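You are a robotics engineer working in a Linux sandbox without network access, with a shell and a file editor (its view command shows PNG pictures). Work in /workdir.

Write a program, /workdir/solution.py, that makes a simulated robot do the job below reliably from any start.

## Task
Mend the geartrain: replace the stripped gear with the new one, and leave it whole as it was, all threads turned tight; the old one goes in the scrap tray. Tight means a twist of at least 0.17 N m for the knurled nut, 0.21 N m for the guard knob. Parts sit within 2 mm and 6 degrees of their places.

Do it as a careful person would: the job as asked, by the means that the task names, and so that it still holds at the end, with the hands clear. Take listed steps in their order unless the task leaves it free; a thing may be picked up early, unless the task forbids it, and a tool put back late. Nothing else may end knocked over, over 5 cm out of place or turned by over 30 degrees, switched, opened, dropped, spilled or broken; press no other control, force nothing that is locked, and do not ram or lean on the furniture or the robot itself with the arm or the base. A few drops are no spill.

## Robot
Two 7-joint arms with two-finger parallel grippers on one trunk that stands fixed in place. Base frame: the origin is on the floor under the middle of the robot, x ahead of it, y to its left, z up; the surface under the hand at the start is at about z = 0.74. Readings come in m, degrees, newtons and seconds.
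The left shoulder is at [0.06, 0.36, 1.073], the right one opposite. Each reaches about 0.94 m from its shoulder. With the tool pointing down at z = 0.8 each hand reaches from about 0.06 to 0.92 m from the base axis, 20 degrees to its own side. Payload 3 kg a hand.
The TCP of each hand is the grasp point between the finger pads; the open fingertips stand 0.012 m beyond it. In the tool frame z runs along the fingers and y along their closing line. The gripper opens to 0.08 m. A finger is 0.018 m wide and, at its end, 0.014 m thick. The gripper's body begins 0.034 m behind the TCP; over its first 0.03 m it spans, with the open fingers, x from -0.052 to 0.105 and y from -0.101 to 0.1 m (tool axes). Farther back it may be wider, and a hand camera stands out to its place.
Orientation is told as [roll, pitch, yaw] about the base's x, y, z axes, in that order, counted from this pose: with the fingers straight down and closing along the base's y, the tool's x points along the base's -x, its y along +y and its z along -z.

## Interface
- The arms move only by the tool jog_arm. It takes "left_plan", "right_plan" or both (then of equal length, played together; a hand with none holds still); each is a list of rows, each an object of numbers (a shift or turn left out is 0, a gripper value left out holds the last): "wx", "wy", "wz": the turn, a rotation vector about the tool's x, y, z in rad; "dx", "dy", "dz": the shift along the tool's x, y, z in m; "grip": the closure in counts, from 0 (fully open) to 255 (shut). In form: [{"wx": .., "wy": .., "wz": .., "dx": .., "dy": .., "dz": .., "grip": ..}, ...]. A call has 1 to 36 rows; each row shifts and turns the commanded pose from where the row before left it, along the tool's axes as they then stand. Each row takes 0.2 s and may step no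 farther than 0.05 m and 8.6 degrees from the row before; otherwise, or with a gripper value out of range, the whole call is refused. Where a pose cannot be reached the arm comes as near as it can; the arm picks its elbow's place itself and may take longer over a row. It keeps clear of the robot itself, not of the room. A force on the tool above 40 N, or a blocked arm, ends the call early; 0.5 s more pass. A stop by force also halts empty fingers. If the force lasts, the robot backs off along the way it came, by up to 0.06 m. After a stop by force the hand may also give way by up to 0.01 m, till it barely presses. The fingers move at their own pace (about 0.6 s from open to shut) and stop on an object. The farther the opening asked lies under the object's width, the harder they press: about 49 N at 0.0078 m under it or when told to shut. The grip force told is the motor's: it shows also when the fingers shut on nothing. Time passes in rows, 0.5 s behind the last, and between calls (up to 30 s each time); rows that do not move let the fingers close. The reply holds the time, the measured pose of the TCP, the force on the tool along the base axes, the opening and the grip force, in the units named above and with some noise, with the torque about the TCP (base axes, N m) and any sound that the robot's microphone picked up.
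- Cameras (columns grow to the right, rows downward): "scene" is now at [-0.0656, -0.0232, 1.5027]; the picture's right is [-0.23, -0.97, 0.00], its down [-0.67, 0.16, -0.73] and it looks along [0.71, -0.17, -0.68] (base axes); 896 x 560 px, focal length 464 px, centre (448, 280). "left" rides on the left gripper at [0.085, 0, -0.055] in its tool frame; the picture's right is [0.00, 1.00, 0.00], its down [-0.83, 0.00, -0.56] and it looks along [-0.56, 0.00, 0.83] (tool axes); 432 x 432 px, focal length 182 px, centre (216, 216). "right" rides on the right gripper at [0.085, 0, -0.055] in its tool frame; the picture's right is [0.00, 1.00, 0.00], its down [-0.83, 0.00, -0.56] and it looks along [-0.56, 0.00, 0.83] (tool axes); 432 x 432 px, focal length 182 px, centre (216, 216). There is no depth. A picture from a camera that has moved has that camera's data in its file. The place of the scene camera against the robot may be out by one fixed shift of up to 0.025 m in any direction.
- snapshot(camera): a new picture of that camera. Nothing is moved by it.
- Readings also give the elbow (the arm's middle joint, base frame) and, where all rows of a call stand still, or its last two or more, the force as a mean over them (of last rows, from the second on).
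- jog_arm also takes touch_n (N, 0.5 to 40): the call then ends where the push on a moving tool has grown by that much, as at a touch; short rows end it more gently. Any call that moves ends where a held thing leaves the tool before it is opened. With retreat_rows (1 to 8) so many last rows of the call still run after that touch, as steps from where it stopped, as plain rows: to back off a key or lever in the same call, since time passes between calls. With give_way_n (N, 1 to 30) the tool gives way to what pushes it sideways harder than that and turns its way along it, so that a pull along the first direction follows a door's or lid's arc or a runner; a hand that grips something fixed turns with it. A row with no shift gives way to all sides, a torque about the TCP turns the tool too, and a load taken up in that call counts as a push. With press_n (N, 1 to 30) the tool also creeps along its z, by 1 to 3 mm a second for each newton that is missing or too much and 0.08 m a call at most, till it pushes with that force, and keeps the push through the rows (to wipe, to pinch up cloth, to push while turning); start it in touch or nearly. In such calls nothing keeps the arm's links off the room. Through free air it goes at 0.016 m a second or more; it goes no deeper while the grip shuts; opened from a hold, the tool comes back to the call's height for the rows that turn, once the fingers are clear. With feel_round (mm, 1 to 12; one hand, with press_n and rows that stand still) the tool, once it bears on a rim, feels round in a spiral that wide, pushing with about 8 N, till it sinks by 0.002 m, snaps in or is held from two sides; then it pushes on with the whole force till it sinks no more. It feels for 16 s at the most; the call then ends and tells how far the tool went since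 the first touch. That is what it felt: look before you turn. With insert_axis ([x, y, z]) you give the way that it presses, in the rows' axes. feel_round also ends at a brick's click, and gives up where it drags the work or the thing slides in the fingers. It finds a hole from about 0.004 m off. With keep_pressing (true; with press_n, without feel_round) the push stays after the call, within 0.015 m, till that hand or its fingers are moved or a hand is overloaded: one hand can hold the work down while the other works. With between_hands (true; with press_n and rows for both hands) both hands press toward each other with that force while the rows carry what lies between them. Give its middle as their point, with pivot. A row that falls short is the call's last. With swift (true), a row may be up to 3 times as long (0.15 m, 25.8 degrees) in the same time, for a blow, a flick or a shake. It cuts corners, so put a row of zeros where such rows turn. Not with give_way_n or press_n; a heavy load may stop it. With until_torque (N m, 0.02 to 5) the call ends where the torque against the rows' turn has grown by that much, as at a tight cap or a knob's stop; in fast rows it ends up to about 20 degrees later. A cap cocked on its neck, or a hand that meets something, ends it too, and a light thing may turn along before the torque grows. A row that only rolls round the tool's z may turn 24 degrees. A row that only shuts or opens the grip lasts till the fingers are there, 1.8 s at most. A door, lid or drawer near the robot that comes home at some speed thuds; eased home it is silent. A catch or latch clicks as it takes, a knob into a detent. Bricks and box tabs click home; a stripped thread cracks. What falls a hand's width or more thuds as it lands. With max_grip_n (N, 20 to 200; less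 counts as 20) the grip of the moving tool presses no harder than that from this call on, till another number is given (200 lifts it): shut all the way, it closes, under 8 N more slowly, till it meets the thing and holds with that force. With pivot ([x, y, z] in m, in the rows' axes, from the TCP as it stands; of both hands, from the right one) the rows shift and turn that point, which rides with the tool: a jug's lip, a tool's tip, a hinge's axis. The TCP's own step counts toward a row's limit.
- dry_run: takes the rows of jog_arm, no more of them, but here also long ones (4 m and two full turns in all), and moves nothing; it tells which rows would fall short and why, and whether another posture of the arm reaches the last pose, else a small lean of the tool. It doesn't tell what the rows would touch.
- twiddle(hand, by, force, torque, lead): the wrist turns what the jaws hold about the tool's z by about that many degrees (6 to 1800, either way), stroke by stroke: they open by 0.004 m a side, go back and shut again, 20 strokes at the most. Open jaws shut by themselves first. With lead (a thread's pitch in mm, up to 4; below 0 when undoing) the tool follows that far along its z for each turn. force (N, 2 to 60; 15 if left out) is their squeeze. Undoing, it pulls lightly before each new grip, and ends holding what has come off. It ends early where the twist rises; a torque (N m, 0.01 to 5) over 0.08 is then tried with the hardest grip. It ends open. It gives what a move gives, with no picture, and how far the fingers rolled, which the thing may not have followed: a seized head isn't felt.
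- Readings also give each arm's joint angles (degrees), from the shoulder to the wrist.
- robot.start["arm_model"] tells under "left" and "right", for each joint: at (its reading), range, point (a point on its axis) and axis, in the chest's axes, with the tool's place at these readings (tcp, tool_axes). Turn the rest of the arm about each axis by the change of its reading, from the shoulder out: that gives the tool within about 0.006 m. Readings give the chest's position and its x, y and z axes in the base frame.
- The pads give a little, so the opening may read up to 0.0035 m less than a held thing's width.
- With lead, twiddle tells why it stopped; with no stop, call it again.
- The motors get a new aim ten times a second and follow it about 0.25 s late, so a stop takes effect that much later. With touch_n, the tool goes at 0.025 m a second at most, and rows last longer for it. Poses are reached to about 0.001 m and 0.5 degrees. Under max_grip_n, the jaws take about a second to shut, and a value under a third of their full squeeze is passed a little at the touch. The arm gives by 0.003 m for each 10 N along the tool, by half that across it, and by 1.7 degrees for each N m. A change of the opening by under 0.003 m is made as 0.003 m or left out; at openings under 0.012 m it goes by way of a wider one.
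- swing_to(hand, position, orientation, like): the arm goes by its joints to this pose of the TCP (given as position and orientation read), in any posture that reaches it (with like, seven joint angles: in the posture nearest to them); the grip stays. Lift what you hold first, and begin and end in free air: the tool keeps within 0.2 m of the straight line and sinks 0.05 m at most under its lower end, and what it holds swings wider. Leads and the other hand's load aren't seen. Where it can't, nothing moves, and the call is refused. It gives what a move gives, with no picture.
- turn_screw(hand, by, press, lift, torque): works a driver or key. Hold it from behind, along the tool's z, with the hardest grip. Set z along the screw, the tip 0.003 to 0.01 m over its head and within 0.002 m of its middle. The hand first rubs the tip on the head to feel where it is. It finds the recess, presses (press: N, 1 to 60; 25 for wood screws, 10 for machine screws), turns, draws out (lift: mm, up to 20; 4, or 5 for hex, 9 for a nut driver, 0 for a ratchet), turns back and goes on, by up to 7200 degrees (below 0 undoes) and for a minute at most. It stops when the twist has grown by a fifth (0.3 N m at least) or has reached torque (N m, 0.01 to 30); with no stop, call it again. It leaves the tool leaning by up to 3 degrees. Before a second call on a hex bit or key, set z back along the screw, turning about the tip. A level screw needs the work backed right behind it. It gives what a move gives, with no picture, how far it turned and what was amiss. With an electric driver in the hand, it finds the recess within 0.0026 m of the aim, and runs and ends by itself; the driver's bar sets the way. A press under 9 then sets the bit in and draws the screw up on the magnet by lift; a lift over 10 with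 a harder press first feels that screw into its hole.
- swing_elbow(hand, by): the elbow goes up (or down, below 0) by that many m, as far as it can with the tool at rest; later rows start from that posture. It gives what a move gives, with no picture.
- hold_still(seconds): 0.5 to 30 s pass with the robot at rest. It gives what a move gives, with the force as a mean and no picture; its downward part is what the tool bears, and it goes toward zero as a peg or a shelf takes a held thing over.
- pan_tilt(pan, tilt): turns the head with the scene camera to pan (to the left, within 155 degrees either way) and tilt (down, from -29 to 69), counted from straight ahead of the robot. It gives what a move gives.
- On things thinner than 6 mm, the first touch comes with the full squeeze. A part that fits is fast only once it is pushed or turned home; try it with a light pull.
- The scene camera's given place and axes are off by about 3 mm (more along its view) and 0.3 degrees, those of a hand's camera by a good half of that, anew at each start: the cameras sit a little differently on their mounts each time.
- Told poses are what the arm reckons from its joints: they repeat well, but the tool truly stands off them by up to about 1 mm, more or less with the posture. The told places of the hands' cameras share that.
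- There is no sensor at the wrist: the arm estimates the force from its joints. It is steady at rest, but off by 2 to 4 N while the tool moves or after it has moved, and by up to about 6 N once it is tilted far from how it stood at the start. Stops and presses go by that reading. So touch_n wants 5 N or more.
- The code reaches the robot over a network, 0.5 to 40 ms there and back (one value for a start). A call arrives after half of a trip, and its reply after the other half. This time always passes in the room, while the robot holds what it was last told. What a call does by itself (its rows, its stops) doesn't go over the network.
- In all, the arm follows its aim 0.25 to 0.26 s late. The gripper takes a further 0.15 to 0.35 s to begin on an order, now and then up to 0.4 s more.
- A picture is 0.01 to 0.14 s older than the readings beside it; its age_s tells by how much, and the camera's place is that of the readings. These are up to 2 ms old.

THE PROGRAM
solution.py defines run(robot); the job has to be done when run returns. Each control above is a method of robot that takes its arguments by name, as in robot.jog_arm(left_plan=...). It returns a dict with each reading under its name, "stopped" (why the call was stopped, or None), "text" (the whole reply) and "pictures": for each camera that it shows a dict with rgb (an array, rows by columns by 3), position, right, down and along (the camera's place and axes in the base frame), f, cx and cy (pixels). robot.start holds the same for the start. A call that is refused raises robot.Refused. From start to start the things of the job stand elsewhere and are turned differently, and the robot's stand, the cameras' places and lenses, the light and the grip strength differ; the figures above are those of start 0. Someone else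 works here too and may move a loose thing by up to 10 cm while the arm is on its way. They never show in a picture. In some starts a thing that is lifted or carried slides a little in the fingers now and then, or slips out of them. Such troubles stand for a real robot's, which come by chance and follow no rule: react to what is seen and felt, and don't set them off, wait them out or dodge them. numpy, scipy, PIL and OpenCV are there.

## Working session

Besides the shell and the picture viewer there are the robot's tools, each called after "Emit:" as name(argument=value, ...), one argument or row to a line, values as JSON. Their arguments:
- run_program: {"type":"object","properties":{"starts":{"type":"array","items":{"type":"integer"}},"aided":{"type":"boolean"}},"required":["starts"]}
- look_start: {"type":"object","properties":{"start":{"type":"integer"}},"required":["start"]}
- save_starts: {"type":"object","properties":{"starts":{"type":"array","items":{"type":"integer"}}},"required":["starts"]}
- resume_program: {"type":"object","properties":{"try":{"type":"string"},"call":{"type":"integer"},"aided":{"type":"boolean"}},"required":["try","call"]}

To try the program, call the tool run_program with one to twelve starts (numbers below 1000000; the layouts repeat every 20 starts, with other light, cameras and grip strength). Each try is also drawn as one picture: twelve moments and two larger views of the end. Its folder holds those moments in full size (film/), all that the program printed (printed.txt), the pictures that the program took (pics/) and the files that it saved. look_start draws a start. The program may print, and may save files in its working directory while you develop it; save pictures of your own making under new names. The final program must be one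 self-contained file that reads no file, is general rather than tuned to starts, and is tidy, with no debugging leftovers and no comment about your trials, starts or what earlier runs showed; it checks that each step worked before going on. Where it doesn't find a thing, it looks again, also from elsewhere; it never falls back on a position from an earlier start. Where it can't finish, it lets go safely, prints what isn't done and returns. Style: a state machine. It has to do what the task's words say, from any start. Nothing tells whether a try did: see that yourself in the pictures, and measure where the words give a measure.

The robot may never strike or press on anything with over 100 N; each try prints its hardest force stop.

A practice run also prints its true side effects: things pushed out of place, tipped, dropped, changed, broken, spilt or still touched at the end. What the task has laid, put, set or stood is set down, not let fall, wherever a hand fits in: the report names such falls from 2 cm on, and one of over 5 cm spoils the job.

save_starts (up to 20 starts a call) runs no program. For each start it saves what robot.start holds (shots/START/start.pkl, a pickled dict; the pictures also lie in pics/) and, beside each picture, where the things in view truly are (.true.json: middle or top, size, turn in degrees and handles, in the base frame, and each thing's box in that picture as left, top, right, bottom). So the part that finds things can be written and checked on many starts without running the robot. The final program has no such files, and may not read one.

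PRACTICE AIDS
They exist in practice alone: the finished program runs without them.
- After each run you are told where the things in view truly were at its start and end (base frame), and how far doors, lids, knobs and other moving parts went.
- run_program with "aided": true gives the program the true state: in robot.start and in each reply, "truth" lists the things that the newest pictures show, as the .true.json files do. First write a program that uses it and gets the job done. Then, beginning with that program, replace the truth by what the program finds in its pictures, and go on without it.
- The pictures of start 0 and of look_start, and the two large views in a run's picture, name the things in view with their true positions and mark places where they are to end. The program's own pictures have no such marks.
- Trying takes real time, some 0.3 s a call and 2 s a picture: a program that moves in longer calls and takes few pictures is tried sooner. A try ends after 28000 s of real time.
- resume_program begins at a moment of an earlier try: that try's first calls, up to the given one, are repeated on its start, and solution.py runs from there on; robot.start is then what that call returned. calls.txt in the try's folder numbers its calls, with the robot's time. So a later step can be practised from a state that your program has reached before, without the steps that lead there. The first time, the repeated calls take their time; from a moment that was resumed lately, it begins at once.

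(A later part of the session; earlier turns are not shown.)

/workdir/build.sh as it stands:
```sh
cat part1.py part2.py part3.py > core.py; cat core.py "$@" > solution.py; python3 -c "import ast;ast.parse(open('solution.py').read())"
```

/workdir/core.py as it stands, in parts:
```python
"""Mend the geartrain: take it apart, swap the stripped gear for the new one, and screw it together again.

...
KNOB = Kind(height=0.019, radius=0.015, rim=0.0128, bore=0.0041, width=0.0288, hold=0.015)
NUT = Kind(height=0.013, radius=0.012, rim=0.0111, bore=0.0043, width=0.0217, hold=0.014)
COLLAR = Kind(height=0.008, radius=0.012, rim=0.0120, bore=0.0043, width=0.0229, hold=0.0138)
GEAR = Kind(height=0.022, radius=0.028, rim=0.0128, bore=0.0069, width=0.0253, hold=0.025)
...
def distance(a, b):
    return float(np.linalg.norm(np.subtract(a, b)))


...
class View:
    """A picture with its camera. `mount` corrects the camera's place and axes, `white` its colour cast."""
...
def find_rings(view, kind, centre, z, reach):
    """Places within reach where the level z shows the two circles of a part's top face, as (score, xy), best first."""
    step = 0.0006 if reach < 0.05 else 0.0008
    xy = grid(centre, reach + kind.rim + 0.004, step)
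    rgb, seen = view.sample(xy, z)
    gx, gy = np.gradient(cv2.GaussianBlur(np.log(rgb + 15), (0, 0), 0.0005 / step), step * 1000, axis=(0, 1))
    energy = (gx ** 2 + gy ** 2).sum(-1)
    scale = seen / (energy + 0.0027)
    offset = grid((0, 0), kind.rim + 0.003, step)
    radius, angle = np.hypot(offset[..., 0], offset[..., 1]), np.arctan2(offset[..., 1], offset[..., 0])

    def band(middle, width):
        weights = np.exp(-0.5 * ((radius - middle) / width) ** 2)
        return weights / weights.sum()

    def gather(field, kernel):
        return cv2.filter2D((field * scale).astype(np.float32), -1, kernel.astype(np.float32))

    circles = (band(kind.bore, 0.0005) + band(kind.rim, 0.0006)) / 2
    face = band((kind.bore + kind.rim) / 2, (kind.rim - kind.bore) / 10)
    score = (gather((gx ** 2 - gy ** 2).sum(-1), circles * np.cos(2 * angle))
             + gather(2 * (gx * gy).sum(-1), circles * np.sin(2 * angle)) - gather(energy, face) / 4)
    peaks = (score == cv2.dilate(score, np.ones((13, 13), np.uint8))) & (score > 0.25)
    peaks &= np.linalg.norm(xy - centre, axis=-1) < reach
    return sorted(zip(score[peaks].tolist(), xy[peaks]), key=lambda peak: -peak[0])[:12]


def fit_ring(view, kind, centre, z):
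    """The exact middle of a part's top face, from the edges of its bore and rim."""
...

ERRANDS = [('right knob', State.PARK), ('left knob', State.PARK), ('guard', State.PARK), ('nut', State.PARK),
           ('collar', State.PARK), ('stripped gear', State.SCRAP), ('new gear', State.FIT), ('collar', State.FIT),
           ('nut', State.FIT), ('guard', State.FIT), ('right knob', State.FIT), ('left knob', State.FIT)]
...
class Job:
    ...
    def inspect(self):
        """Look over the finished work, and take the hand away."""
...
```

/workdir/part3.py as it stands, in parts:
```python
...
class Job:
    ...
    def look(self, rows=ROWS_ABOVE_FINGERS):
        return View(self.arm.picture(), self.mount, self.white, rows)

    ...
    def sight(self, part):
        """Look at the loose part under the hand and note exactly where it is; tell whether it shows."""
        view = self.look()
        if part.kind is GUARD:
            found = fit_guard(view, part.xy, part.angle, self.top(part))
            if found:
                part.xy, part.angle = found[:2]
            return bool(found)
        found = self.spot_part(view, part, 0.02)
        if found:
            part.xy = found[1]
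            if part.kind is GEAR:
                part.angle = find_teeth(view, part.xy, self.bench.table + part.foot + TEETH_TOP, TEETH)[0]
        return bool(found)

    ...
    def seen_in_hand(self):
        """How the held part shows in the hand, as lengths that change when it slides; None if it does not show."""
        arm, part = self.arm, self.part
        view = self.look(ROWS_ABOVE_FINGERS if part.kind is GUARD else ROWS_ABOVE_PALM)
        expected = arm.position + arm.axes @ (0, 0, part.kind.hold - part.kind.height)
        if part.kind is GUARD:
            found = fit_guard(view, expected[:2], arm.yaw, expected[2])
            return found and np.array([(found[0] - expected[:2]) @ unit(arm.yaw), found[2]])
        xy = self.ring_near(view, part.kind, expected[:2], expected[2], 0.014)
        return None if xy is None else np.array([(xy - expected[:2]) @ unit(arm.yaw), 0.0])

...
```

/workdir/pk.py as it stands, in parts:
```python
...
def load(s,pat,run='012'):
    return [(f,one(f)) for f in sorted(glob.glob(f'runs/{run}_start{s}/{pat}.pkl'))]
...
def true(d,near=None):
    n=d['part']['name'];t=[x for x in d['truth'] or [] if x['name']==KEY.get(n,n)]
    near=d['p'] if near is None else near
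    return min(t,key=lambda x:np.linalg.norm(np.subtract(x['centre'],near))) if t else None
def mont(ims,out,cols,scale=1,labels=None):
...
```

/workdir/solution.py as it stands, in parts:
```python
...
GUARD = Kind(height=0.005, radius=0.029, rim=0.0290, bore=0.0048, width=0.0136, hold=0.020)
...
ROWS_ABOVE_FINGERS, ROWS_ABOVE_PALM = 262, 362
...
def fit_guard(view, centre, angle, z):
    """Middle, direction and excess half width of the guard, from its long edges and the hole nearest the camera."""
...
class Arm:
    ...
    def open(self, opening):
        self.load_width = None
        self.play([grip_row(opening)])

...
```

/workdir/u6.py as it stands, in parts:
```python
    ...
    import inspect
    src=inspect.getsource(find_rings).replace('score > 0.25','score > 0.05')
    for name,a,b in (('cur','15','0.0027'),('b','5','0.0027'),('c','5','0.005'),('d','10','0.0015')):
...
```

```bash
cd /workdir && ls runs/012_start9 | head -100 | tr '\n' ' '; ls runs | tr '\n' ' '; cat > w1.py <<'EOF'
from pk import *
import core
from core import *
import re,inspect
src=inspect.getsource(core.find_rings).replace('score > 0.25','score > 0.05');exec(src)
R=[]
for s in range(20):
    for f,d in load(s,'*sight*'):
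        if not d['part'] or 'knob' not in d['part']['name']: continue
        t=true(d,np.r_[d['part']['xy'],.75])
        if not t or t['tilt']>3: continue
        v=View(d['pic'],d['mount'],d['white'],262);z=d['table']+d['part']['foot']+KNOB.height
        rings=find_rings(v,KNOB,d['part']['xy'],z,.02)
        tr=[r for r in rings if distance(r[1],t['centre'][:2])<.003];fa=[r for r in rings if distance(r[1],t['centre'][:2])>=.003]
        err=distance(fit_ring(v,KNOB,tr[0][1],z),t['centre'][:2]) if tr else 0
        R.append((s,round((d['p'][2]-.74)*1e3),round(tr[0][0],2) if tr else 0,round(fa[0][0],2) if fa else 0,round(err*1e3,1),round(distance(d['part']['xy'],t['centre'][:2])*1e3,1)))
R.sort(key=lambda r:r[2]);print(len(R));print(*R[:25],sep='\n');print(max(r[3] for r in R))
EOF
python3 w1.py
```

```text
001_survey--module>-_run_code.pkl 002_survey--module>-_run_code.pkl 003_look_over-map--module>.pkl 004_look_over-map--module>.pkl 005_look_over-map--module>.pkl 006_measure--module>-_run_code.pkl 007_measure--module>-_run_code.pkl 008_measure--module>-_run_code.pkl 009_measure--module>-_run_code.pkl 010_measure--module>-_run_code.pkl 011_measure--module>-_run_code.pkl 012_measure--module>-_run_code.pkl 013_measure--module>-_run_code.pkl 014_seen_in_hand-lift_off-unscrew.pkl 015_sight-park--module>.pkl 016_seen_in_hand-lift_off-unscrew.pkl 017_sight-park--module>.pkl 018_seen_in_hand-lift_off-pick.pkl 019_sight-park--module>.pkl 020_look_over-identify--module>.pkl 021_identify--module>-_run_code.pkl 022_identify--module>-_run_code.pkl 023_identify--module>-_run_code.pkl 024_seen_in_hand-lift_off-unscrew.pkl 025_sight-park--module>.pkl 026_seen_in_hand-lift_off-pick.pkl 027_sight-park--module>.pkl 028_seen_in_hand-lift_off-pick.pkl 029_scrap--module>-_run_code.pkl 030_look_over-find_tray-scrap.pkl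 031_scrap--module>-_run_code.pkl 032_look_over-find_tray-scrap.pkl 033_scrap--module>-_run_code.pkl 034_look_over-find_tray-scrap.pkl 035_sight-park--module>.pkl 036_sight-pick--module>.pkl 037_sight-pick--module>.pkl 038_seen_in_hand-lift_off-pick.pkl 039_scrap--module>-_run_code.pkl 040_look_over-find_tray-scrap.pkl 041_scrap--module>-_run_code.pkl 042_scrap--module>-_run_code.pkl 043_look_over-is_scrapped-scrap.pkl 044_look_over-read_mesh-fetch.pkl 045_sight-pick--module>.pkl 046_sight-pick--module>.pkl 047_seen_in_hand-lift_off-pick.pkl 048_seen_in_hand-check_hold-fit.pkl 049_seen_in_hand-check_hold-fit.pkl 050_sight-pick--module>.pkl 051_sight-pick--module>.pkl 052_seen_in_hand-lift_off-pick.pkl 053_seen_in_hand-check_hold-fit.pkl 054_seen_in_hand-check_hold-fit.pkl 055_sight-pick--module>.pkl 056_sight-pick--module>.pkl 057_seen_in_hand-lift_off-pick.pkl 058_seen_in_hand-check_hold-fit.pkl 059_sight-park--module>.pkl 060_sight-pick--module>.pkl 061_sight-pick--module>.pkl 062_seen_in_hand-lift_off-pick.pkl 063_seen_in_hand-check_hold-fit.pkl 064_sits_home-tighten--module>.pkl 065_sight-pick--module>.pkl 066_look_over-search--module>.pkl 067_sight-pick--module>.pkl 068_sight-pick--module>.pkl 069_seen_in_hand-lift_off-pick.pkl 070_seen_in_hand-check_hold-fit.pkl 071_seen_in_hand-check_hold-fit.pkl 072_sight-pick--module>.pkl 073_sight-pick--module>.pkl 074_seen_in_hand-lift_off-pick.pkl 075_seen_in_hand-check_hold-fit.pkl 076_sight-park--module>.pkl 077_sight-pick--module>.pkl 078_sight-pick--module>.pkl 079_seen_in_hand-lift_off-pick.pkl 080_seen_in_hand-check_hold-fit.pkl 081_sits_home-tighten--module>.pkl 082_sight-pick--module>.pkl 083_sight-pick--module>.pkl 084_look_over-search--module>.pkl 085_sight-pick--module>.pkl 086_sight-pick--module>.pkl 087_look_over-search--module>.pkl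 088_sight-pick--module>.pkl 089_sight-pick--module>.pkl 090_look_over-search--module>.pkl 091_sight-pick--module>.pkl 092_sight-pick--module>.pkl 093_look_over-search--module>.pkl 094_sight-pick--module>.pkl 095_sight-pick--module>.pkl 096_seen_in_hand-lift_off-pick.pkl 097_seen_in_hand-check_hold-fit.pkl 098_sits_home-tighten--module>.pkl 099_look_over-inspect--module>.pkl calls.txt 002_start0 003_start0 004_start0 004_start13 005_start0 006_start0 007_start0 008_start0 008_start1 008_start2 008_start3 008_start4 008_start5 009_start1 009_start10 009_start13 009_start15 009_start2 009_start3 009_start5 009_start6 009_start7 009_start9 010_start1 010_start13 010_start3 011_start3 012_start0 012_start1 012_start10 012_start11 012_start13 012_start17 012_start19 012_start2 012_start5 012_start6 012_start7 012_start9 013_start0 013_start1 013_start12 013_start14 013_start15 013_start16 013_start18 013_start2 013_start3 013_start4 013_start6 013_start8 89
(9, 43, 0.27, 0.2, 0.6, 0.8)
(9, 43, 0.28, 0.17, 1.0, 1.4)
(9, 43, 0.28, 0.15, 0.8, 1.0)
(13, 42, 0.28, 0.15, 2.1, 1.8)
(6, 44, 0.3, 0.13, 0.6, 1.1)
(9, 44, 0.3, 0.19, 1.0, 0.8)
(17, 43, 0.3, 0.07, 0.8, 0.2)
(19, 44, 0.3, 0.08, 1.9, 1.4)
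(19, 44, 0.31, 0.12, 1.4, 1.4)
(9, 44, 0.33, 0.18, 1.5, 0.9)
(13, 43, 0.34, 0.21, 2.0, 1.8)
(0, 43, 0.35, 0.17, 1.6, 1.4)
(6, 43, 0.35, 0.18, 0.4, 0.8)
(19, 44, 0.35, 0.12, 0.7, 0.8)
(9, 43, 0.36, 0.19, 0.3, 0.7)
(13, 45, 0.36, 0.19, 1.4, 1.2)
(17, 44, 0.36, 0.08, 0.2, 0.3)
(0, 45, 0.39, 0.17, 1.3, 1.1)
(0, 43, 0.39, 0.18, 0.6, 0.8)
(1, 43, 0.4, 0.13, 0.5, 0.5)
(9, 43, 0.4, 0.14, 0.2, 0.6)
(6, 45, 0.41, 0.15, 0.4, 1.5)
(9, 46, 0.41, 0.17, 1.1, 0.4)
(6, 46, 0.42, 0.14, 1.0, 1.3)
(10, 43, 0.42, 0.15, 1.9, 1.5)
0.25
```

```bash
cd /workdir && cat > w1.py <<'EOF'
from pk import *
import core
from core import *
import re,inspect
src=inspect.getsource(core.find_rings).replace('score > 0.25','score > 0.05');exec(src)
K={'right knob':KNOB,'left knob':KNOB,'nut':NUT,'collar':COLLAR,'stripped gear':GEAR,'new gear':GEAR}
for rows in (262,300,362):
  R=[]
  for s in range(20):
    for f,d in load(s,'*sight*'):
        if not d['part'] or d['part']['name'] not in K: continue
        kind=K[d['part']['name']]
        t=true(d,np.r_[d['part']['xy'],.75])
        if not t or t['tilt']>3 or distance(d['part']['xy'],t['centre'][:2])>.018: continue
        v=View(d['pic'],d['mount'],d['white'],rows);z=d['table']+d['part']['foot']+kind.height
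        rings=find_rings(v,kind,d['part']['xy'],z,.02)
        tr=[r for r in rings if distance(r[1],t['centre'][:2])<.003];fa=[r for r in rings if distance(r[1],t['centre'][:2])>=.003]
        err=distance(fit_ring(v,kind,tr[0][1],z),t['centre'][:2]) if tr else 0
        R.append((kind,tr[0][0] if tr else 0,fa[0][0] if fa else 0,err*1e3))
  for n,k in (('knob',KNOB),('nut',NUT),('collar',COLLAR),('gear',GEAR)):
    A=np.array([r[1:] for r in R if r[0] is k]);print(rows,n,len(A),np.sort(A[:,0])[:4].round(2),A[:,1].max().round(2),A[:,2].mean().round(2),A[:,2].max().round(2))
EOF
python3 w1.py
```

```text
262 knob 89 [0.27 0.28 0.28 0.28] 0.25 1.03 2.07
262 nut 54 [0.55 0.57 0.59 0.59] 0.28 1.03 2.16
262 collar 34 [0.59 0.6  0.64 0.64] 0.26 1.17 2.57
262 gear 39 [0.49 0.5  0.51 0.52] 0.22 1.0 1.9
300 knob 89 [0.43 0.44 0.48 0.48] 0.25 1.03 2.11
300 nut 54 [0.63 0.67 0.67 0.68] 0.28 1.03 2.16
300 collar 34 [0.6  0.63 0.64 0.64] 0.26 1.16 2.56
300 gear 39 [0.51 0.52 0.52 0.52] 0.22 1.0 1.88
362 knob 89 [0.43 0.44 0.48 0.48] 0.25 1.03 2.11
362 nut 54 [0.63 0.67 0.67 0.68] 0.28 1.03 2.16
362 collar 34 [0.6  0.63 0.64 0.64] 0.26 1.16 2.56
362 gear 39 [0.51 0.52 0.52 0.52] 0.22 1.0 1.88
```

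```bash
cd /workdir && python3 - <<'EOF'
s=open('part3.py').read()
s=s.replace('''        view = self.look()
        if part.kind is GUARD:
            found = fit_guard(view, part.xy''','''        view = self.look(ROWS_ABOVE_FINGERS if part.kind is GUARD else ROWS_ABOVE_PALM)
        if part.kind is GUARD:
            found = fit_guard(view, part.xy''')
open('part3.py','w').write(s)
EOF
sh build.sh && cp solution.py keep_v1.py
```

```text
(no output)
```

Emit:
run_program(
  starts=[29,33,45,47,103,104,108,112,114,115,116,118],
)

```text
start 29: the program ran to its end; ended at 327 s after 187 calls; force stops 0; side effects: none; picture: runs/014_start29/film.png
truly, at the start (base frame, m): small gear middle [0.715, -0.076, 0.771], turned -90.0 degrees; thrust collar middle [0.715, -0.076, 0.786], turned -90.0 degrees; new gear middle [0.794, -0.277, 0.751], turned 60.0 degrees; thrust collar middle [0.715, -0.122, 0.786], turned -90.0 degrees; large gear middle [0.715, -0.176, 0.771], turned -90.0 degrees; thrust collar middle [0.715, -0.176, 0.786], turned -90.0 degrees; gear guard middle [0.715, -0.13, 0.828], turned -90.0 degrees; knurled nut middle [0.715, -0.076, 0.797], turned -90.0 degrees; knurled nut middle [0.715, -0.122, 0.797], turned -90.0 degrees; knurled nut middle [0.715, -0.176, 0.797], turned -90.0 degrees; guard knob middle [0.715, -0.034, 0.829], turned -90.0 degrees; guard knob middle [0.715, -0.226, 0.829], turned -90.0 degrees; stripped gear middle [0.715, -0.122, 0.771], turned -90.0 degrees; scrap tray top [0.72, 0.13, 0.744], turned -90.0 degrees; scrap tray middle [0.72, 0.13, 0.754], turned -90.0 degrees; gear leaflet middle [0.942, 0.151, 0.873], turned -90.0 degrees
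truly, at the end (base frame, m): small gear middle [0.715, -0.076, 0.771], turned -90.0 degrees; new gear middle [0.794, -0.277, 0.751], turned 60.0 degrees; thrust collar middle [0.715, -0.122, 0.786], turned -90.0 degrees; large gear middle [0.715, -0.176, 0.771], turned -90.0 degrees; thrust collar middle [0.715, -0.176, 0.786], turned -90.0 degrees; gear guard middle [0.715, -0.13, 0.829], turned -90.0 degrees; knurled nut middle [0.715, -0.076, 0.797], turned -90.0 degrees; knurled nut middle [0.715, -0.122, 0.797], turned -90.0 degrees; knurled nut middle [0.715, -0.176, 0.797], turned -90.0 degrees; guard knob middle [0.55, 0.03, 0.749], turned 157.0 degrees; guard knob middle [0.55, -0.291, 0.749], turned 170.0 degrees; stripped gear middle [0.715, -0.122, 0.771], turned -90.0 degrees; scrap tray top [0.72, 0.13, 0.744], turned -90.0 degrees; pump leaflet middle [0.966, -0.35, 0.873], turned 90.0 degrees
Park the guard: it slipped out of the fingers.
Stopped, because the guard is nowhere to be seen. Not done: park the guard, park the nut, park the collar, scrap the stripped gear, fit the new gear, fit the collar, fit the nut, fit the guard, fit the right knob, fit the left knob.

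start 33: the program ran to its end; ended at 889 s after 518 calls; force stops 0; side effects: none; picture: runs/014_start33/film.png
truly, at the start (base frame, m): small gear middle [0.715, 0.024, 0.771], turned -90.0 degrees; new gear middle [0.752, -0.217, 0.751], turned 116.0 degrees; large gear middle [0.715, -0.076, 0.771], turned -90.0 degrees; gear guard middle [0.715, -0.03, 0.828], turned -90.0 degrees; knurled nut middle [0.715, 0.024, 0.797], turned -90.0 degrees; knurled nut middle [0.715, -0.022, 0.797], turned -90.0 degrees; knurled nut middle [0.715, -0.076, 0.797], turned -90.0 degrees; guard knob middle [0.715, 0.066, 0.829], turned -90.0 degrees; guard knob middle [0.715, -0.126, 0.829], turned -90.0 degrees; stripped gear middle [0.715, -0.022, 0.771], turned -90.0 degrees; scrap tray top [0.71, 0.163, 0.744], turned 24.0 degrees; scrap tray middle [0.71, 0.163, 0.754], turned 24.0 degrees
truly, at the end (base frame, m): small gear middle [0.715, 0.024, 0.771], turned -90.0 degrees; thrust collar middle [0.715, 0.024, 0.786], turned -90.0 degrees; new gear middle [0.715, -0.022, 0.771], turned -160.0 degrees; thrust collar middle [0.715, -0.021, 0.786], turned -91.0 degrees; large gear middle [0.715, -0.076, 0.771], turned -90.0 degrees; thrust collar middle [0.715, -0.076, 0.786], turned -90.0 degrees; gear guard middle [0.715, -0.03, 0.828], turned -90.0 degrees; knurled nut middle [0.715, 0.024, 0.797], turned -90.0 degrees; knurled nut middle [0.715, -0.022, 0.797], turned -63.0 degrees; knurled nut middle [0.715, -0.076, 0.797], turned -90.0 degrees; guard knob middle [0.715, 0.066, 0.829], turned -83.0 degrees; guard knob middle [0.715, -0.126, 0.829], turned -75.0 degrees; stripped gear middle [0.709, 0.158, 0.755], turned -74.0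 degrees; scrap tray top [0.71, 0.163, 0.744], turned 24.0 degrees; scrap tray middle [0.71, 0.163, 0.754], turned 24.0 degrees
The geartrain is mended and the stripped gear is in the scrap tray.

start 45: the program ran to its end; ended at 886 s after 518 calls; force stops 0; side effects: none; picture: runs/014_start45/film.png
truly, at the start (base frame, m): small gear middle [0.715, -0.126, 0.771], turned -90.0 degrees; thrust collar middle [0.715, -0.126, 0.786], turned -90.0 degrees; new gear middle [0.735, -0.359, 0.751], turned -161.0 degrees; large gear middle [0.715, -0.226, 0.771], turned -90.0 degrees; gear guard middle [0.715, -0.18, 0.828], turned -90.0 degrees; knurled nut middle [0.715, -0.126, 0.797], turned -90.0 degrees; knurled nut middle [0.715, -0.172, 0.797], turned -90.0 degrees; knurled nut middle [0.715, -0.226, 0.797], turned -90.0 degrees; guard knob middle [0.715, -0.084, 0.829], turned -90.0 degrees; guard knob middle [0.715, -0.276, 0.829], turned -90.0 degrees; stripped gear middle [0.715, -0.172, 0.771], turned -90.0 degrees; scrap tray top [0.72, 0.08, 0.744], turned -90.0 degrees; scrap tray middle [0.72, 0.08, 0.754], turned -90.0 degrees
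truly, at the end (base frame, m): small gear middle [0.715, -0.126, 0.771], turned -90.0 degrees; thrust collar middle [0.715, -0.126, 0.786], turned -90.0 degrees; new gear middle [0.715, -0.172, 0.771], turned -173.0 degrees; thrust collar middle [0.716, -0.172, 0.786], turned -96.0 degrees; large gear middle [0.715, -0.226, 0.771], turned -90.0 degrees; thrust collar middle [0.715, -0.226, 0.786], turned -90.0 degrees; gear guard middle [0.716, -0.18, 0.828], turned -90.0 degrees; knurled nut middle [0.715, -0.126, 0.797], turned -90.0 degrees; knurled nut middle [0.715, -0.172, 0.797], turned -65.0 degrees; knurled nut middle [0.715, -0.226, 0.797], turned -90.0 degrees; guard knob middle [0.715, -0.084, 0.829], turned -76.0 degrees; guard knob middle [0.715, -0.276, 0.829], turned -77.0 degrees; stripped gear middle [0.717, 0.079, 0.755], turned -135.0 degrees; scrap tray top [0.72, 0.08, 0.744], turned -90.0 degrees; scrap tray middle [0.72, 0.08, 0.754], turned -90.0 degrees; fuse cover middle [0.67, 0.545, 0.776], turned -90.0 degrees
The geartrain is mended and the stripped gear is in the scrap tray.

start 47: the program ran to its end; ended at 515 s after 312 calls; force stops 0; side effects: none; picture: runs/014_start47/film.png
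truly, at the start (base frame, m): small gear middle [0.715, -0.076, 0.771], turned -90.0 degrees; thrust collar middle [0.715, -0.076, 0.786], turned -90.0 degrees; new gear middle [0.644, -0.327, 0.751], turned -82.0 degrees; thrust collar middle [0.715, -0.122, 0.786], turned -90.0 degrees; large gear middle [0.715, -0.176, 0.771], turned -90.0 degrees; thrust collar middle [0.715, -0.176, 0.786], turned -90.0 degrees; gear guard middle [0.715, -0.13, 0.828], turned -90.0 degrees; knurled nut middle [0.715, -0.076, 0.797], turned -90.0 degrees; knurled nut middle [0.715, -0.122, 0.797], turned -90.0 degrees; knurled nut middle [0.715, -0.176, 0.797], turned -90.0 degrees; guard knob middle [0.715, -0.034, 0.829], turned -90.0 degrees; guard knob middle [0.715, -0.226, 0.829], turned -90.0 degrees; stripped gear middle [0.715, -0.122, 0.771], turned -90.0 degrees; scrap tray top [0.72, 0.13, 0.744], turned -90.0 degrees; scrap tray middle [0.72, 0.13, 0.754], turned -90.0 degrees; gear leaflet middle [0.91, 0.124, 0.873], turned -97.0 degrees
truly, at the end (base frame, m): small gear middle [0.715, -0.076, 0.771], turned -90.0 degrees; thrust collar middle [0.715, -0.076, 0.786], turned -90.0 degrees; new gear middle [0.644, -0.327, 0.751], turned -82.0 degrees; thrust collar middle [0.715, -0.122, 0.786], turned -90.0 degrees; large gear middle [0.715, -0.176, 0.771], turned -90.0 degrees; thrust collar middle [0.715, -0.176, 0.786], turned -90.0 degrees; gear guard middle [0.551, -0.13, 0.754], turned -90.0 degrees; knurled nut middle [0.715, -0.076, 0.797], turned -90.0 degrees; knurled nut middle [0.571, 0.08, 0.746], turned 177.0 degrees; knurled nut middle [0.715, -0.176, 0.797], turned -90.0 degrees; guard knob middle [0.55, 0.03, 0.749], turned 155.0 degrees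; guard knob middle [0.55, -0.291, 0.749], turned 170.0 degrees; stripped gear middle [0.715, -0.122, 0.771], turned -90.0 degrees; scrap tray top [0.72, 0.13, 0.744], turned -90.0 degrees; scrap tray middle [0.72, 0.13, 0.754], turned -90.0 degrees; gear leaflet middle [0.924, 0.126, 0.873], turned -93.0 degrees
Pick the collar: it slipped out of the fingers.
Pick the collar: it is not where it was.
Pick the collar: it is not where it was.
Pick the collar: it is not where it was.
Pick the collar: it is not where it was.
Pick the collar: it is not where it was.
Pick the collar: it is not where it was.
Pick the collar: it is not where it was.
Pick the collar: it is not where it was.
Stopped, because the trouble with the collar does not end. Not done: park the collar, scrap the stripped gear, fit the new gear, fit the collar, fit the nut, fit the guard, fit the right knob, fit the left knob.

start 103: the program ran to its end; ended at 889 s after 522 calls; force stops 0; side effects: none; picture: runs/014_start103/film.png
truly, at the start (base frame, m): small gear middle [0.665, -0.026, 0.771], turned -90.0 degrees; thrust collar middle [0.665, -0.026, 0.786], turned -90.0 degrees; new gear middle [0.581, -0.298, 0.751], turned 25.0 degrees; thrust collar middle [0.665, -0.072, 0.786], turned -90.0 degrees; large gear middle [0.665, -0.126, 0.771], turned -90.0 degrees; thrust collar middle [0.665, -0.126, 0.786], turned -90.0 degrees; gear guard middle [0.665, -0.08, 0.828], turned -90.0 degrees; knurled nut middle [0.665, -0.026, 0.797], turned -90.0 degrees; knurled nut middle [0.665, -0.072, 0.797], turned -90.0 degrees; knurled nut middle [0.665, -0.126, 0.797], turned -90.0 degrees; guard knob middle [0.665, 0.016, 0.829], turned -90.0 degrees; guard knob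 middle [0.665, -0.176, 0.829], turned -90.0 degrees; stripped gear middle [0.665, -0.072, 0.771], turned -90.0 degrees; scrap tray top [0.708, 0.102, 0.744], turned -179.0 degrees; pump leaflet middle [0.916, -0.3, 0.873], turned 90.0 degrees; scrap tray middle [0.708, 0.102, 0.754], turned -179.0 degrees
truly, at the end (base frame, m): small gear middle [0.665, -0.026, 0.771], turned -90.0 degrees; thrust collar middle [0.665, -0.026, 0.786], turned -90.0 degrees; new gear middle [0.665, -0.072, 0.771], turned 77.0 degrees; thrust collar middle [0.665, -0.071, 0.786], turned -90.0 degrees; large gear middle [0.665, -0.126, 0.771], turned -90.0 degrees; thrust collar middle [0.665, -0.126, 0.786], turned -90.0 degrees; gear guard middle [0.666, -0.08, 0.828], turned -90.0 degrees; knurled nut middle [0.665, -0.026, 0.797], turned -90.0 degrees; knurled nut middle [0.665, -0.072, 0.797], turned -61.0 degrees; knurled nut middle [0.665, -0.126, 0.797], turned -90.0 degrees; guard knob middle [0.665, 0.016, 0.829], turned -79.0 degrees; guard knob middle [0.665, -0.176, 0.829], turned -72.0 degrees; stripped gear middle [0.704, 0.103, 0.755], turned -50.0 degrees; scrap tray top [0.708, 0.102, 0.744], turned -179.0 degrees; scrap tray middle [0.708, 0.102, 0.754], turned -179.0 degrees
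The geartrain is mended and the stripped gear is in the scrap tray.

start 104: the program ran to its end; ended at 642 s after 389 calls; force stops 0; side effects: none; picture: runs/014_start104/film.png
truly, at the start (base frame, m): small gear middle [0.715, -0.126, 0.771], turned -90.0 degrees; thrust collar middle [0.715, -0.126, 0.786], turned -90.0 degrees; new gear middle [0.767, -0.401, 0.751], turned 152.0 degrees; thrust collar middle [0.715, -0.172, 0.786], turned -90.0 degrees; large gear middle [0.715, -0.226, 0.771], turned -90.0 degrees; gear guard middle [0.715, -0.18, 0.828], turned -90.0 degrees; knurled nut middle [0.715, -0.126, 0.797], turned -90.0 degrees; knurled nut middle [0.715, -0.172, 0.797], turned -90.0 degrees; knurled nut middle [0.715, -0.226, 0.797], turned -90.0 degrees; guard knob middle [0.715, -0.084, 0.829], turned -90.0 degrees; guard knob middle [0.715, -0.276, 0.829], turned -90.0 degrees; stripped gear middle [0.715, -0.172, 0.771], turned -90.0 degrees; scrap tray top [0.72, 0.08, 0.744], turned -90.0 degrees; scrap tray middle [0.72, 0.08, 0.754], turned -90.0 degrees; gear leaflet middle [0.977, 0.073, 0.873], turned -73.0 degrees; fuse cover middle [0.67, 0.545, 0.776], turned -90.0 degrees
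truly, at the end (base frame, m): small gear middle [0.715, -0.126, 0.771], turned -90.0 degrees; thrust collar middle [0.715, -0.126, 0.786], turned -90.0 degrees; new gear middle [0.767, -0.401, 0.751], turned 152.0 degrees; thrust collar middle [0.715, -0.172, 0.786], turned -90.0 degrees; large gear middle [0.715, -0.226, 0.771], turned -90.0 degrees; thrust collar middle [0.715, -0.226, 0.786], turned -90.0 degrees; gear guard middle [0.589, -0.157, 0.754], turned -92.0 degrees; knurled nut middle [0.715, -0.126, 0.797], turned -90.0 degrees; knurled nut middle [0.636, -0.179, 0.751], turned -55.0 degrees; knurled nut middle [0.715, -0.226, 0.797], turned -90.0 degrees; guard knob middle [0.55, -0.02, 0.749], turned 158.0 degrees; guard knob middle [0.55, -0.341, 0.749], turned 177.0 degrees; stripped gear middle [0.715, -0.172, 0.771], turned -90.0 degrees; scrap tray top [0.72, 0.08, 0.744], turned -90.0 degrees; scrap tray middle [0.72, 0.08, 0.754], turned -90.0 degrees; gear leaflet middle [0.977, 0.073, 0.873], turned -73.0 degrees
Park the nut: it slipped out of the fingers.
Pick the nut: it is not where it was.
Pick the nut: it is not where it was.
Pick the nut: it is not where it was.
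Pick the nut: it is not where it was.
Pick the nut: it is not where it was.
Pick the nut: it is not where it was.
Pick the nut: it is not where it was.
Pick the nut: it is not where it was.
Stopped, because the trouble with the nut does not end. Not done: park the nut, park the collar, scrap the stripped gear, fit the new gear, fit the collar, fit the nut, fit the guard, fit the right knob, fit the left knob.

start 108: the program ran to its end; ended at 916 s after 540 calls; force stops 0; side effects: none; picture: runs/014_start108/film.png
truly, at the start (base frame, m): small gear middle [0.715, -0.076, 0.771], turned -90.0 degrees; thrust collar middle [0.715, -0.076, 0.786], turned -90.0 degrees; new gear middle [0.669, -0.311, 0.751], turned -36.0 degrees; thrust collar middle [0.715, -0.122, 0.786], turned -90.0 degrees; large gear middle [0.715, -0.176, 0.771], turned -90.0 degrees; thrust collar middle [0.715, -0.176, 0.786], turned -90.0 degrees; gear guard middle [0.715, -0.13, 0.828], turned -90.0 degrees; knurled nut middle [0.715, -0.076, 0.797], turned -90.0 degrees; knurled nut middle [0.715, -0.122, 0.797], turned -90.0 degrees; knurled nut middle [0.715, -0.176, 0.797], turned -90.0 degrees; guard knob middle [0.715, -0.034, 0.829], turned -90.0 degrees; guard knob middle [0.715, -0.226, 0.829], turned -90.0 degrees; stripped gear middle [0.715, -0.122, 0.771], turned -90.0 degrees; scrap tray top [0.72, 0.13, 0.744], turned -90.0 degrees; scrap tray middle [0.72, 0.13, 0.754], turned -90.0 degrees
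truly, at the end (base frame, m): small gear middle [0.715, -0.076, 0.771], turned -90.0 degrees; thrust collar middle [0.715, -0.076, 0.786], turned -90.0 degrees; new gear middle [0.715, -0.122, 0.771], turned 7.0 degrees; thrust collar middle [0.715, -0.122, 0.786], turned -98.0 degrees; large gear middle [0.715, -0.176, 0.771], turned -90.0 degrees; thrust collar middle [0.715, -0.176, 0.786], turned -90.0 degrees; gear guard middle [0.715, -0.13, 0.828], turned -90.0 degrees; knurled nut middle [0.715, -0.076, 0.797], turned -90.0 degrees; knurled nut middle [0.715, -0.122, 0.797], turned -112.0 degrees; knurled nut middle [0.715, -0.176, 0.797], turned -90.0 degrees; guard knob middle [0.715, -0.034, 0.829], turned -73.0 degrees; guard knob middle [0.715, -0.226, 0.829], turned -73.0 degrees; stripped gear middle [0.715, 0.127, 0.755], turned -135.0 degrees; scrap tray top [0.72, 0.13, 0.744], turned -90.0 degrees; scrap tray middle [0.72, 0.13, 0.754], turned -90.0 degrees
Pick the new gear: it is not where it was.
The geartrain is mended and the stripped gear is in the scrap tray.

start 112: the program ran to its end; ended at 1093 s after 638 calls; force stops 0; side effects: none; picture: runs/014_start112/film.png
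truly, at the start (base frame, m): small gear middle [0.665, -0.076, 0.771], turned -90.0 degrees; thrust collar middle [0.665, -0.076, 0.786], turned -90.0 degrees; new gear middle [0.572, -0.426, 0.751], turned -3.0 degrees; thrust collar middle [0.665, -0.122, 0.786], turned -90.0 degrees; large gear middle [0.665, -0.176, 0.771], turned -90.0 degrees; thrust collar middle [0.665, -0.176, 0.786], turned -90.0 degrees; gear guard middle [0.665, -0.13, 0.828], turned -90.0 degrees; knurled nut middle [0.665, -0.076, 0.797], turned -90.0 degrees; knurled nut middle [0.665, -0.122, 0.797], turned -90.0 degrees; knurled nut middle [0.665, -0.176, 0.797], turned -90.0 degrees; guard knob middle [0.665, -0.034, 0.829], turned -90.0 degrees; guard knob middle [0.665, -0.226, 0.829], turned -90.0 degrees; stripped gear middle [0.665, -0.122, 0.771], turned -90.0 degrees; scrap tray top [0.67, 0.13, 0.744], turned -90.0 degrees; scrap tray middle [0.67, 0.13, 0.754], turned -90.0 degrees; gear leaflet middle [0.918, 0.166, 0.873], turned -86.0 degrees
truly, at the end (base frame, m): small gear middle [0.665, -0.076, 0.771], turned -90.0 degrees; thrust collar middle [0.665, -0.076, 0.786], turned -90.0 degrees; new gear middle [0.665, -0.122, 0.771], turned 49.0 degrees; thrust collar middle [0.665, -0.122, 0.786], turned -91.0 degrees; large gear middle [0.665, -0.176, 0.771], turned -90.0 degrees; thrust collar middle [0.665, -0.176, 0.786], turned -90.0 degrees; gear guard middle [0.665, -0.13, 0.828], turned -90.0 degrees; knurled nut middle [0.665, -0.076, 0.797], turned -90.0 degrees; knurled nut middle [0.665, -0.122, 0.797], turned -63.0 degrees; knurled nut middle [0.665, -0.176, 0.797], turned -90.0 degrees; guard knob middle [0.665, -0.034, 0.829], turned -57.0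 degrees; guard knob middle [0.665, -0.226, 0.829], turned -71.0 degrees; stripped gear middle [0.67, 0.126, 0.755], turned -135.0 degrees; scrap tray top [0.67, 0.13, 0.744], turned -90.0 degrees; scrap tray middle [0.67, 0.13, 0.754], turned -90.0 degrees; fuse cover middle [0.62, 0.595, 0.776], turned -90.0 degrees
Tighten the left knob: it is tight, but not down on its seat.
The geartrain is mended and the stripped gear is in the scrap tray.

start 114: the program ran to its end; ended at 1069 s after 622 calls; force stops 0; side effects: none; picture: runs/014_start114/film.png
truly, at the start (base frame, m): small gear middle [0.665, -0.176, 0.771], turned -90.0 degrees; new gear middle [0.584, -0.361, 0.751], turned -77.0 degrees; large gear middle [0.665, -0.276, 0.771], turned -90.0 degrees; gear guard middle [0.665, -0.23, 0.828], turned -90.0 degrees; knurled nut middle [0.665, -0.176, 0.797], turned -90.0 degrees; knurled nut middle [0.665, -0.222, 0.797], turned -90.0 degrees; knurled nut middle [0.665, -0.276, 0.797], turned -90.0 degrees; guard knob middle [0.665, -0.134, 0.829], turned -90.0 degrees; guard knob middle [0.665, -0.326, 0.829], turned -90.0 degrees; stripped gear middle [0.665, -0.222, 0.771], turned -90.0 degrees; scrap tray top [0.67, 0.03, 0.744], turned -90.0 degrees; scrap tray middle [0.67, 0.03, 0.754], turned -90.0 degrees
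truly, at the end (base frame, m): small gear middle [0.665, -0.176, 0.771], turned -90.0 degrees; thrust collar middle [0.665, -0.176, 0.786], turned -90.0 degrees; new gear middle [0.665, -0.222, 0.771], turned -21.0 degrees; thrust collar middle [0.665, -0.222, 0.786], turned -90.0 degrees; large gear middle [0.665, -0.276, 0.771], turned -90.0 degrees; thrust collar middle [0.665, -0.276, 0.786], turned -90.0 degrees; gear guard middle [0.666, -0.231, 0.828], turned -90.0 degrees; knurled nut middle [0.665, -0.176, 0.797], turned -90.0 degrees; knurled nut middle [0.665, -0.222, 0.797], turned -68.0 degrees; knurled nut middle [0.665, -0.276, 0.797], turned -90.0 degrees; guard knob middle [0.665, -0.134, 0.829], turned -78.0 degrees; guard knob middle [0.665, -0.326, 0.829], turned -67.0 degrees; stripped gear middle [0.67, 0.028, 0.755], turned -135.0 degrees; scrap tray top [0.67, 0.03, 0.744], turned -90.0 degrees; scrap tray middle [0.67, 0.03, 0.754], turned -90.0 degrees; fuse cover middle [0.62, 0.495, 0.776], turned -90.0 degrees
Tighten the left knob: it is tight, but not down on its seat.
The geartrain is mended and the stripped gear is in the scrap tray.

start 115: the program ran to its end; ended at 905 s after 524 calls; force stops 0; side effects: none; picture: runs/014_start115/film.png
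truly, at the start (base frame, m): small gear middle [0.715, -0.076, 0.771], turned -90.0 degrees; thrust collar middle [0.715, -0.076, 0.786], turned -90.0 degrees; new gear middle [0.638, -0.291, 0.751], turned 141.0 degrees; thrust collar middle [0.715, -0.122, 0.786], turned -90.0 degrees; large gear middle [0.715, -0.176, 0.771], turned -90.0 degrees; thrust collar middle [0.715, -0.176, 0.786], turned -90.0 degrees; gear guard middle [0.715, -0.13, 0.828], turned -90.0 degrees; knurled nut middle [0.715, -0.076, 0.797], turned -90.0 degrees; knurled nut middle [0.715, -0.122, 0.797], turned -90.0 degrees; knurled nut middle [0.715, -0.176, 0.797], turned -90.0 degrees; guard knob middle [0.715, -0.034, 0.829], turned -90.0 degrees; guard knob middle [0.715, -0.226, 0.829], turned -90.0 degrees; stripped gear middle [0.715, -0.122, 0.771], turned -90.0 degrees; scrap tray top [0.731, 0.063, 0.744], turned -160.0 degrees; scrap tray middle [0.731, 0.063, 0.754], turned -160.0 degrees
truly, at the end (base frame, m): small gear middle [0.715, -0.076, 0.771], turned -90.0 degrees; thrust collar middle [0.715, -0.076, 0.786], turned -90.0 degrees; new gear middle [0.715, -0.122, 0.771], turned -173.0 degrees; thrust collar middle [0.715, -0.122, 0.786], turned -90.0 degrees; large gear middle [0.715, -0.176, 0.771], turned -90.0 degrees; thrust collar middle [0.715, -0.176, 0.786], turned -90.0 degrees; gear guard middle [0.716, -0.131, 0.828], turned -90.0 degrees; knurled nut middle [0.715, -0.076, 0.797], turned -90.0 degrees; knurled nut middle [0.715, -0.122, 0.797], turned -65.0 degrees; knurled nut middle [0.715, -0.176, 0.797], turned -90.0 degrees; guard knob middle [0.715, -0.034, 0.829], turned -72.0 degrees; guard knob middle [0.715, -0.226, 0.829], turned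 -69.0 degrees; stripped gear middle [0.731, 0.06, 0.755], turned -36.0 degrees; scrap tray top [0.731, 0.063, 0.744], turned -160.0 degrees; scrap tray middle [0.731, 0.063, 0.754], turned -160.0 degrees
The geartrain is mended and the stripped gear is in the scrap tray.

start 116: the program ran to its end; ended at 925 s after 544 calls; force stops 0; side effects: none; picture: runs/014_start116/film.png
truly, at the start (base frame, m): small gear middle [0.715, -0.076, 0.771], turned -90.0 degrees; new gear middle [0.719, -0.36, 0.751], turned -103.0 degrees; thrust collar middle [0.715, -0.122, 0.786], turned -90.0 degrees; large gear middle [0.715, -0.176, 0.771], turned -90.0 degrees; thrust collar middle [0.715, -0.176, 0.786], turned -90.0 degrees; gear guard middle [0.715, -0.13, 0.828], turned -90.0 degrees; knurled nut middle [0.715, -0.076, 0.797], turned -90.0 degrees; knurled nut middle [0.715, -0.122, 0.797], turned -90.0 degrees; knurled nut middle [0.715, -0.176, 0.797], turned -90.0 degrees; guard knob middle [0.715, -0.034, 0.829], turned -90.0 degrees; guard knob middle [0.715, -0.226, 0.829], turned -90.0 degrees; stripped gear middle [0.715, -0.122, 0.771], turned -90.0 degrees; scrap tray top [0.72, 0.13, 0.744], turned -90.0 degrees; scrap tray middle [0.72, 0.13, 0.754], turned -90.0 degrees; gear leaflet middle [0.951, 0.112, 0.873], turned -95.0 degrees
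truly, at the end (base frame, m): small gear middle [0.715, -0.076, 0.771], turned -90.0 degrees; thrust collar middle [0.715, -0.076, 0.786], turned -90.0 degrees; new gear middle [0.715, -0.122, 0.771], turned -49.0 degrees; thrust collar middle [0.715, -0.122, 0.786], turned -96.0 degrees; large gear middle [0.715, -0.176, 0.771], turned -90.0 degrees; thrust collar middle [0.715, -0.176, 0.786], turned -90.0 degrees; gear guard middle [0.715, -0.13, 0.828], turned -90.0 degrees; knurled nut middle [0.715, -0.076, 0.797], turned -90.0 degrees; knurled nut middle [0.715, -0.122, 0.797], turned -96.0 degrees; knurled nut middle [0.715, -0.176, 0.797], turned -90.0 degrees; guard knob middle [0.715, -0.034, 0.829], turned -76.0 degrees; guard knob middle [0.715, -0.226, 0.829], turned -71.0 degrees; stripped gear middle [0.715, 0.125, 0.755], turned -135.0 degrees; scrap tray top [0.72, 0.13, 0.744], turned -90.0 degrees; scrap tray middle [0.72, 0.13, 0.754], turned -90.0 degrees
Fit the left knob: it slid in the fingers.
The geartrain is mended and the stripped gear is in the scrap tray.

start 118: the program ran to its end; ended at 285 s after 201 calls; force stops 0; side effects: none; picture: runs/014_start118/film.png
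truly, at the start (base frame, m): small gear middle [0.715, -0.176, 0.771], turned -90.0 degrees; thrust collar middle [0.715, -0.176, 0.786], turned -90.0 degrees; new gear middle [0.691, -0.444, 0.751], turned 41.0 degrees; thrust collar middle [0.715, -0.222, 0.786], turned -90.0 degrees; large gear middle [0.715, -0.276, 0.771], turned -90.0 degrees; thrust collar middle [0.715, -0.276, 0.786], turned -90.0 degrees; gear guard middle [0.715, -0.23, 0.828], turned -90.0 degrees; knurled nut middle [0.715, -0.176, 0.797], turned -90.0 degrees; knurled nut middle [0.715, -0.222, 0.797], turned -90.0 degrees; knurled nut middle [0.715, -0.276, 0.797], turned -90.0 degrees; guard knob middle [0.715, -0.134, 0.829], turned -90.0 degrees; guard knob middle [0.715, -0.326, 0.829], turned -90.0 degrees; stripped gear middle [0.715, -0.222, 0.771], turned -90.0 degrees; scrap tray top [0.72, 0.03, 0.744], turned -90.0 degrees; scrap tray middle [0.72, 0.03, 0.754], turned -90.0 degrees; gear leaflet middle [0.96, 0.063, 0.873], turned -96.0 degrees
truly, at the end (base frame, m): small gear middle [0.715, -0.176, 0.771], turned -90.0 degrees; thrust collar middle [0.715, -0.176, 0.786], turned -90.0 degrees; new gear middle [0.691, -0.444, 0.751], turned 41.0 degrees; thrust collar middle [0.715, -0.222, 0.786], turned -90.0 degrees; large gear middle [0.715, -0.276, 0.771], turned -90.0 degrees; thrust collar middle [0.715, -0.276, 0.786], turned -90.0 degrees; gear guard middle [0.715, -0.23, 0.828], turned -90.0 degrees; knurled nut middle [0.715, -0.176, 0.797], turned -90.0 degrees; knurled nut middle [0.715, -0.222, 0.797], turned -90.0 degrees; knurled nut middle [0.715, -0.276, 0.797], turned -90.0 degrees; guard knob middle [0.715, -0.134, 0.829], turned -90.0 degrees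; guard knob middle [0.642, -0.268, 0.749], turned -114.0 degrees; stripped gear middle [0.715, -0.222, 0.771], turned -90.0 degrees; scrap tray top [0.72, 0.03, 0.744], turned -90.0 degrees; scrap tray middle [0.72, 0.03, 0.754], turned -90.0 degrees; pump leaflet middle [0.966, -0.45, 0.873], turned 90.0 degrees
Park the right knob: it slipped out of the fingers.
Pick the right knob: the hand did not get where it was going.
Pick the right knob: the hand did not get where it was going.
Pick the right knob: the hand did not get where it was going.
Pick the right knob: the hand did not get where it was going.
Pick the right knob: the hand did not get where it was going.
Pick the right knob: the hand did not get where it was going.
Pick the right knob: the hand did not get where it was going.
Pick the right knob: the hand did not get where it was going.
Stopped, because the trouble with the right knob does not end. Not done: park the right knob, park the left knob, park the guard, park the nut, park the collar, scrap the stripped gear, fit the new gear, fit the collar, fit the nut, fit the guard, fit the right knob, fit the left knob.
```

```bash
cd /workdir && for s in 29 47 104 118; do ls runs/014_start$s/pics | grep png | tail -32 | tr '\n' ' '; echo; done; ls runs/014_start29; head -5 runs/014_start29/calls.txt; sed -n 100,135p runs/014_start118/calls.txt | cut -c1-200
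```

```text
000_left.png 000_right.png 000_scene.png 002_scene.png 005_right.png 009_right.png 012_right.png 016_right.png 032_right.png 036_right.png 040_right.png 044_right.png 048_right.png 052_right.png 056_right.png 060_right.png 108_right.png 117_right.png 163_right.png 173_right.png 180_right.png 188_right.png 192_right.png 195_right.png 198_right.png 201_right.png 205_right.png 208_right.png 211_right.png 214_right.png 218_right.png 221_right.png 
107_right.png 116_right.png 163_right.png 172_right.png 179_right.png 187_right.png 191_right.png 194_right.png 197_right.png 201_right.png 244_right.png 252_right.png 259_right.png 266_right.png 270_right.png 277_right.png 281_right.png 284_right.png 291_right.png 294_right.png 297_right.png 301_right.png 307_right.png 312_right.png 318_right.png 322_right.png 328_right.png 332_right.png 339_right.png 343_right.png 349_right.png 353_right.png 
320_right.png 324_right.png 330_right.png 333_right.png 337_right.png 340_right.png 343_right.png 346_right.png 349_right.png 353_right.png 356_right.png 360_right.png 366_right.png 369_right.png 372_right.png 376_right.png 379_right.png 382_right.png 386_right.png 392_right.png 395_right.png 400_right.png 406_right.png 409_right.png 412_right.png 415_right.png 418_right.png 421_right.png 425_right.png 428_right.png 431_right.png 435_right.png 
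036_right.png 040_right.png 043_right.png 047_right.png 051_right.png 055_right.png 058_right.png 107_right.png 116_right.png 121_right.png 124_right.png 132_right.png 136_right.png 140_right.png 147_right.png 152_right.png 155_right.png 163_right.png 167_right.png 170_right.png 178_right.png 182_right.png 185_right.png 193_right.png 197_right.png 201_right.png 208_right.png 213_right.png 216_right.png 223_right.png 228_right.png 231_right.png 
calls.txt
film
film.png
pics
printed.txt
solution.py
1 2.1 s jog_arm
2 2.2 s snapshot
3 4.0 s jog_arm
4 5.0 s hold_still
5 5.0 s snapshot
100 171.7 s snapshot
101 173.1 s jog_arm
102 174.0 s jog_arm
103 175.9 s jog_arm
104 177.1 s jog_arm
105 178.8 s jog_arm
106 179.8 s hold_still
107 179.8 s snapshot
108 181.3 s jog_arm
109 183.0 s jog_arm
110 184.0 s hold_still
111 184.0 s snapshot
112 186.2 s jog_arm
113 187.2 s hold_still
114 187.2 s snapshot
115 188.7 s jog_arm
116 189.6 s jog_arm
117 191.5 s jog_arm
118 192.7 s jog_arm
119 194.4 s jog_arm
120 195.4 s hold_still
121 195.4 s snapshot
122 196.8 s jog_arm
123 198.5 s jog_arm
124 199.5 s hold_still
125 199.5 s snapshot
126 201.6 s jog_arm
127 202.7 s hold_still
128 202.7 s snapshot
129 203.9 s jog_arm
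130 205.0 s jog_arm
131 206.9 s jog_arm
132 208.1 s jog_arm
133 209.9 s jog_arm
134 210.9 s hold_still
135 210.9 s snapshot
```

```bash
cd /workdir && cat > pm.py <<'EOF'
import sys,cv2
from pk import mont
# pm.py run cols start:pic ...
run=sys.argv[1];cols=int(sys.argv[2]);ims=[];lab=[]
for a in sys.argv[3:]:
    s,k=a.split(':');ims.append(cv2.imread(f'runs/{run}_start{s}/pics/{int(k):03d}_right.png')[...,::-1]);lab.append(a)
mont(ims,'a.png',cols,1,lab)
EOF
python3 pm.py 014 4 29:180 29:188 29:192 29:195 47:270 47:277 47:281 47:284 104:337 104:353 104:356 104:360 118:116 118:121 118:124 118:132
```

```text
(no output)
```

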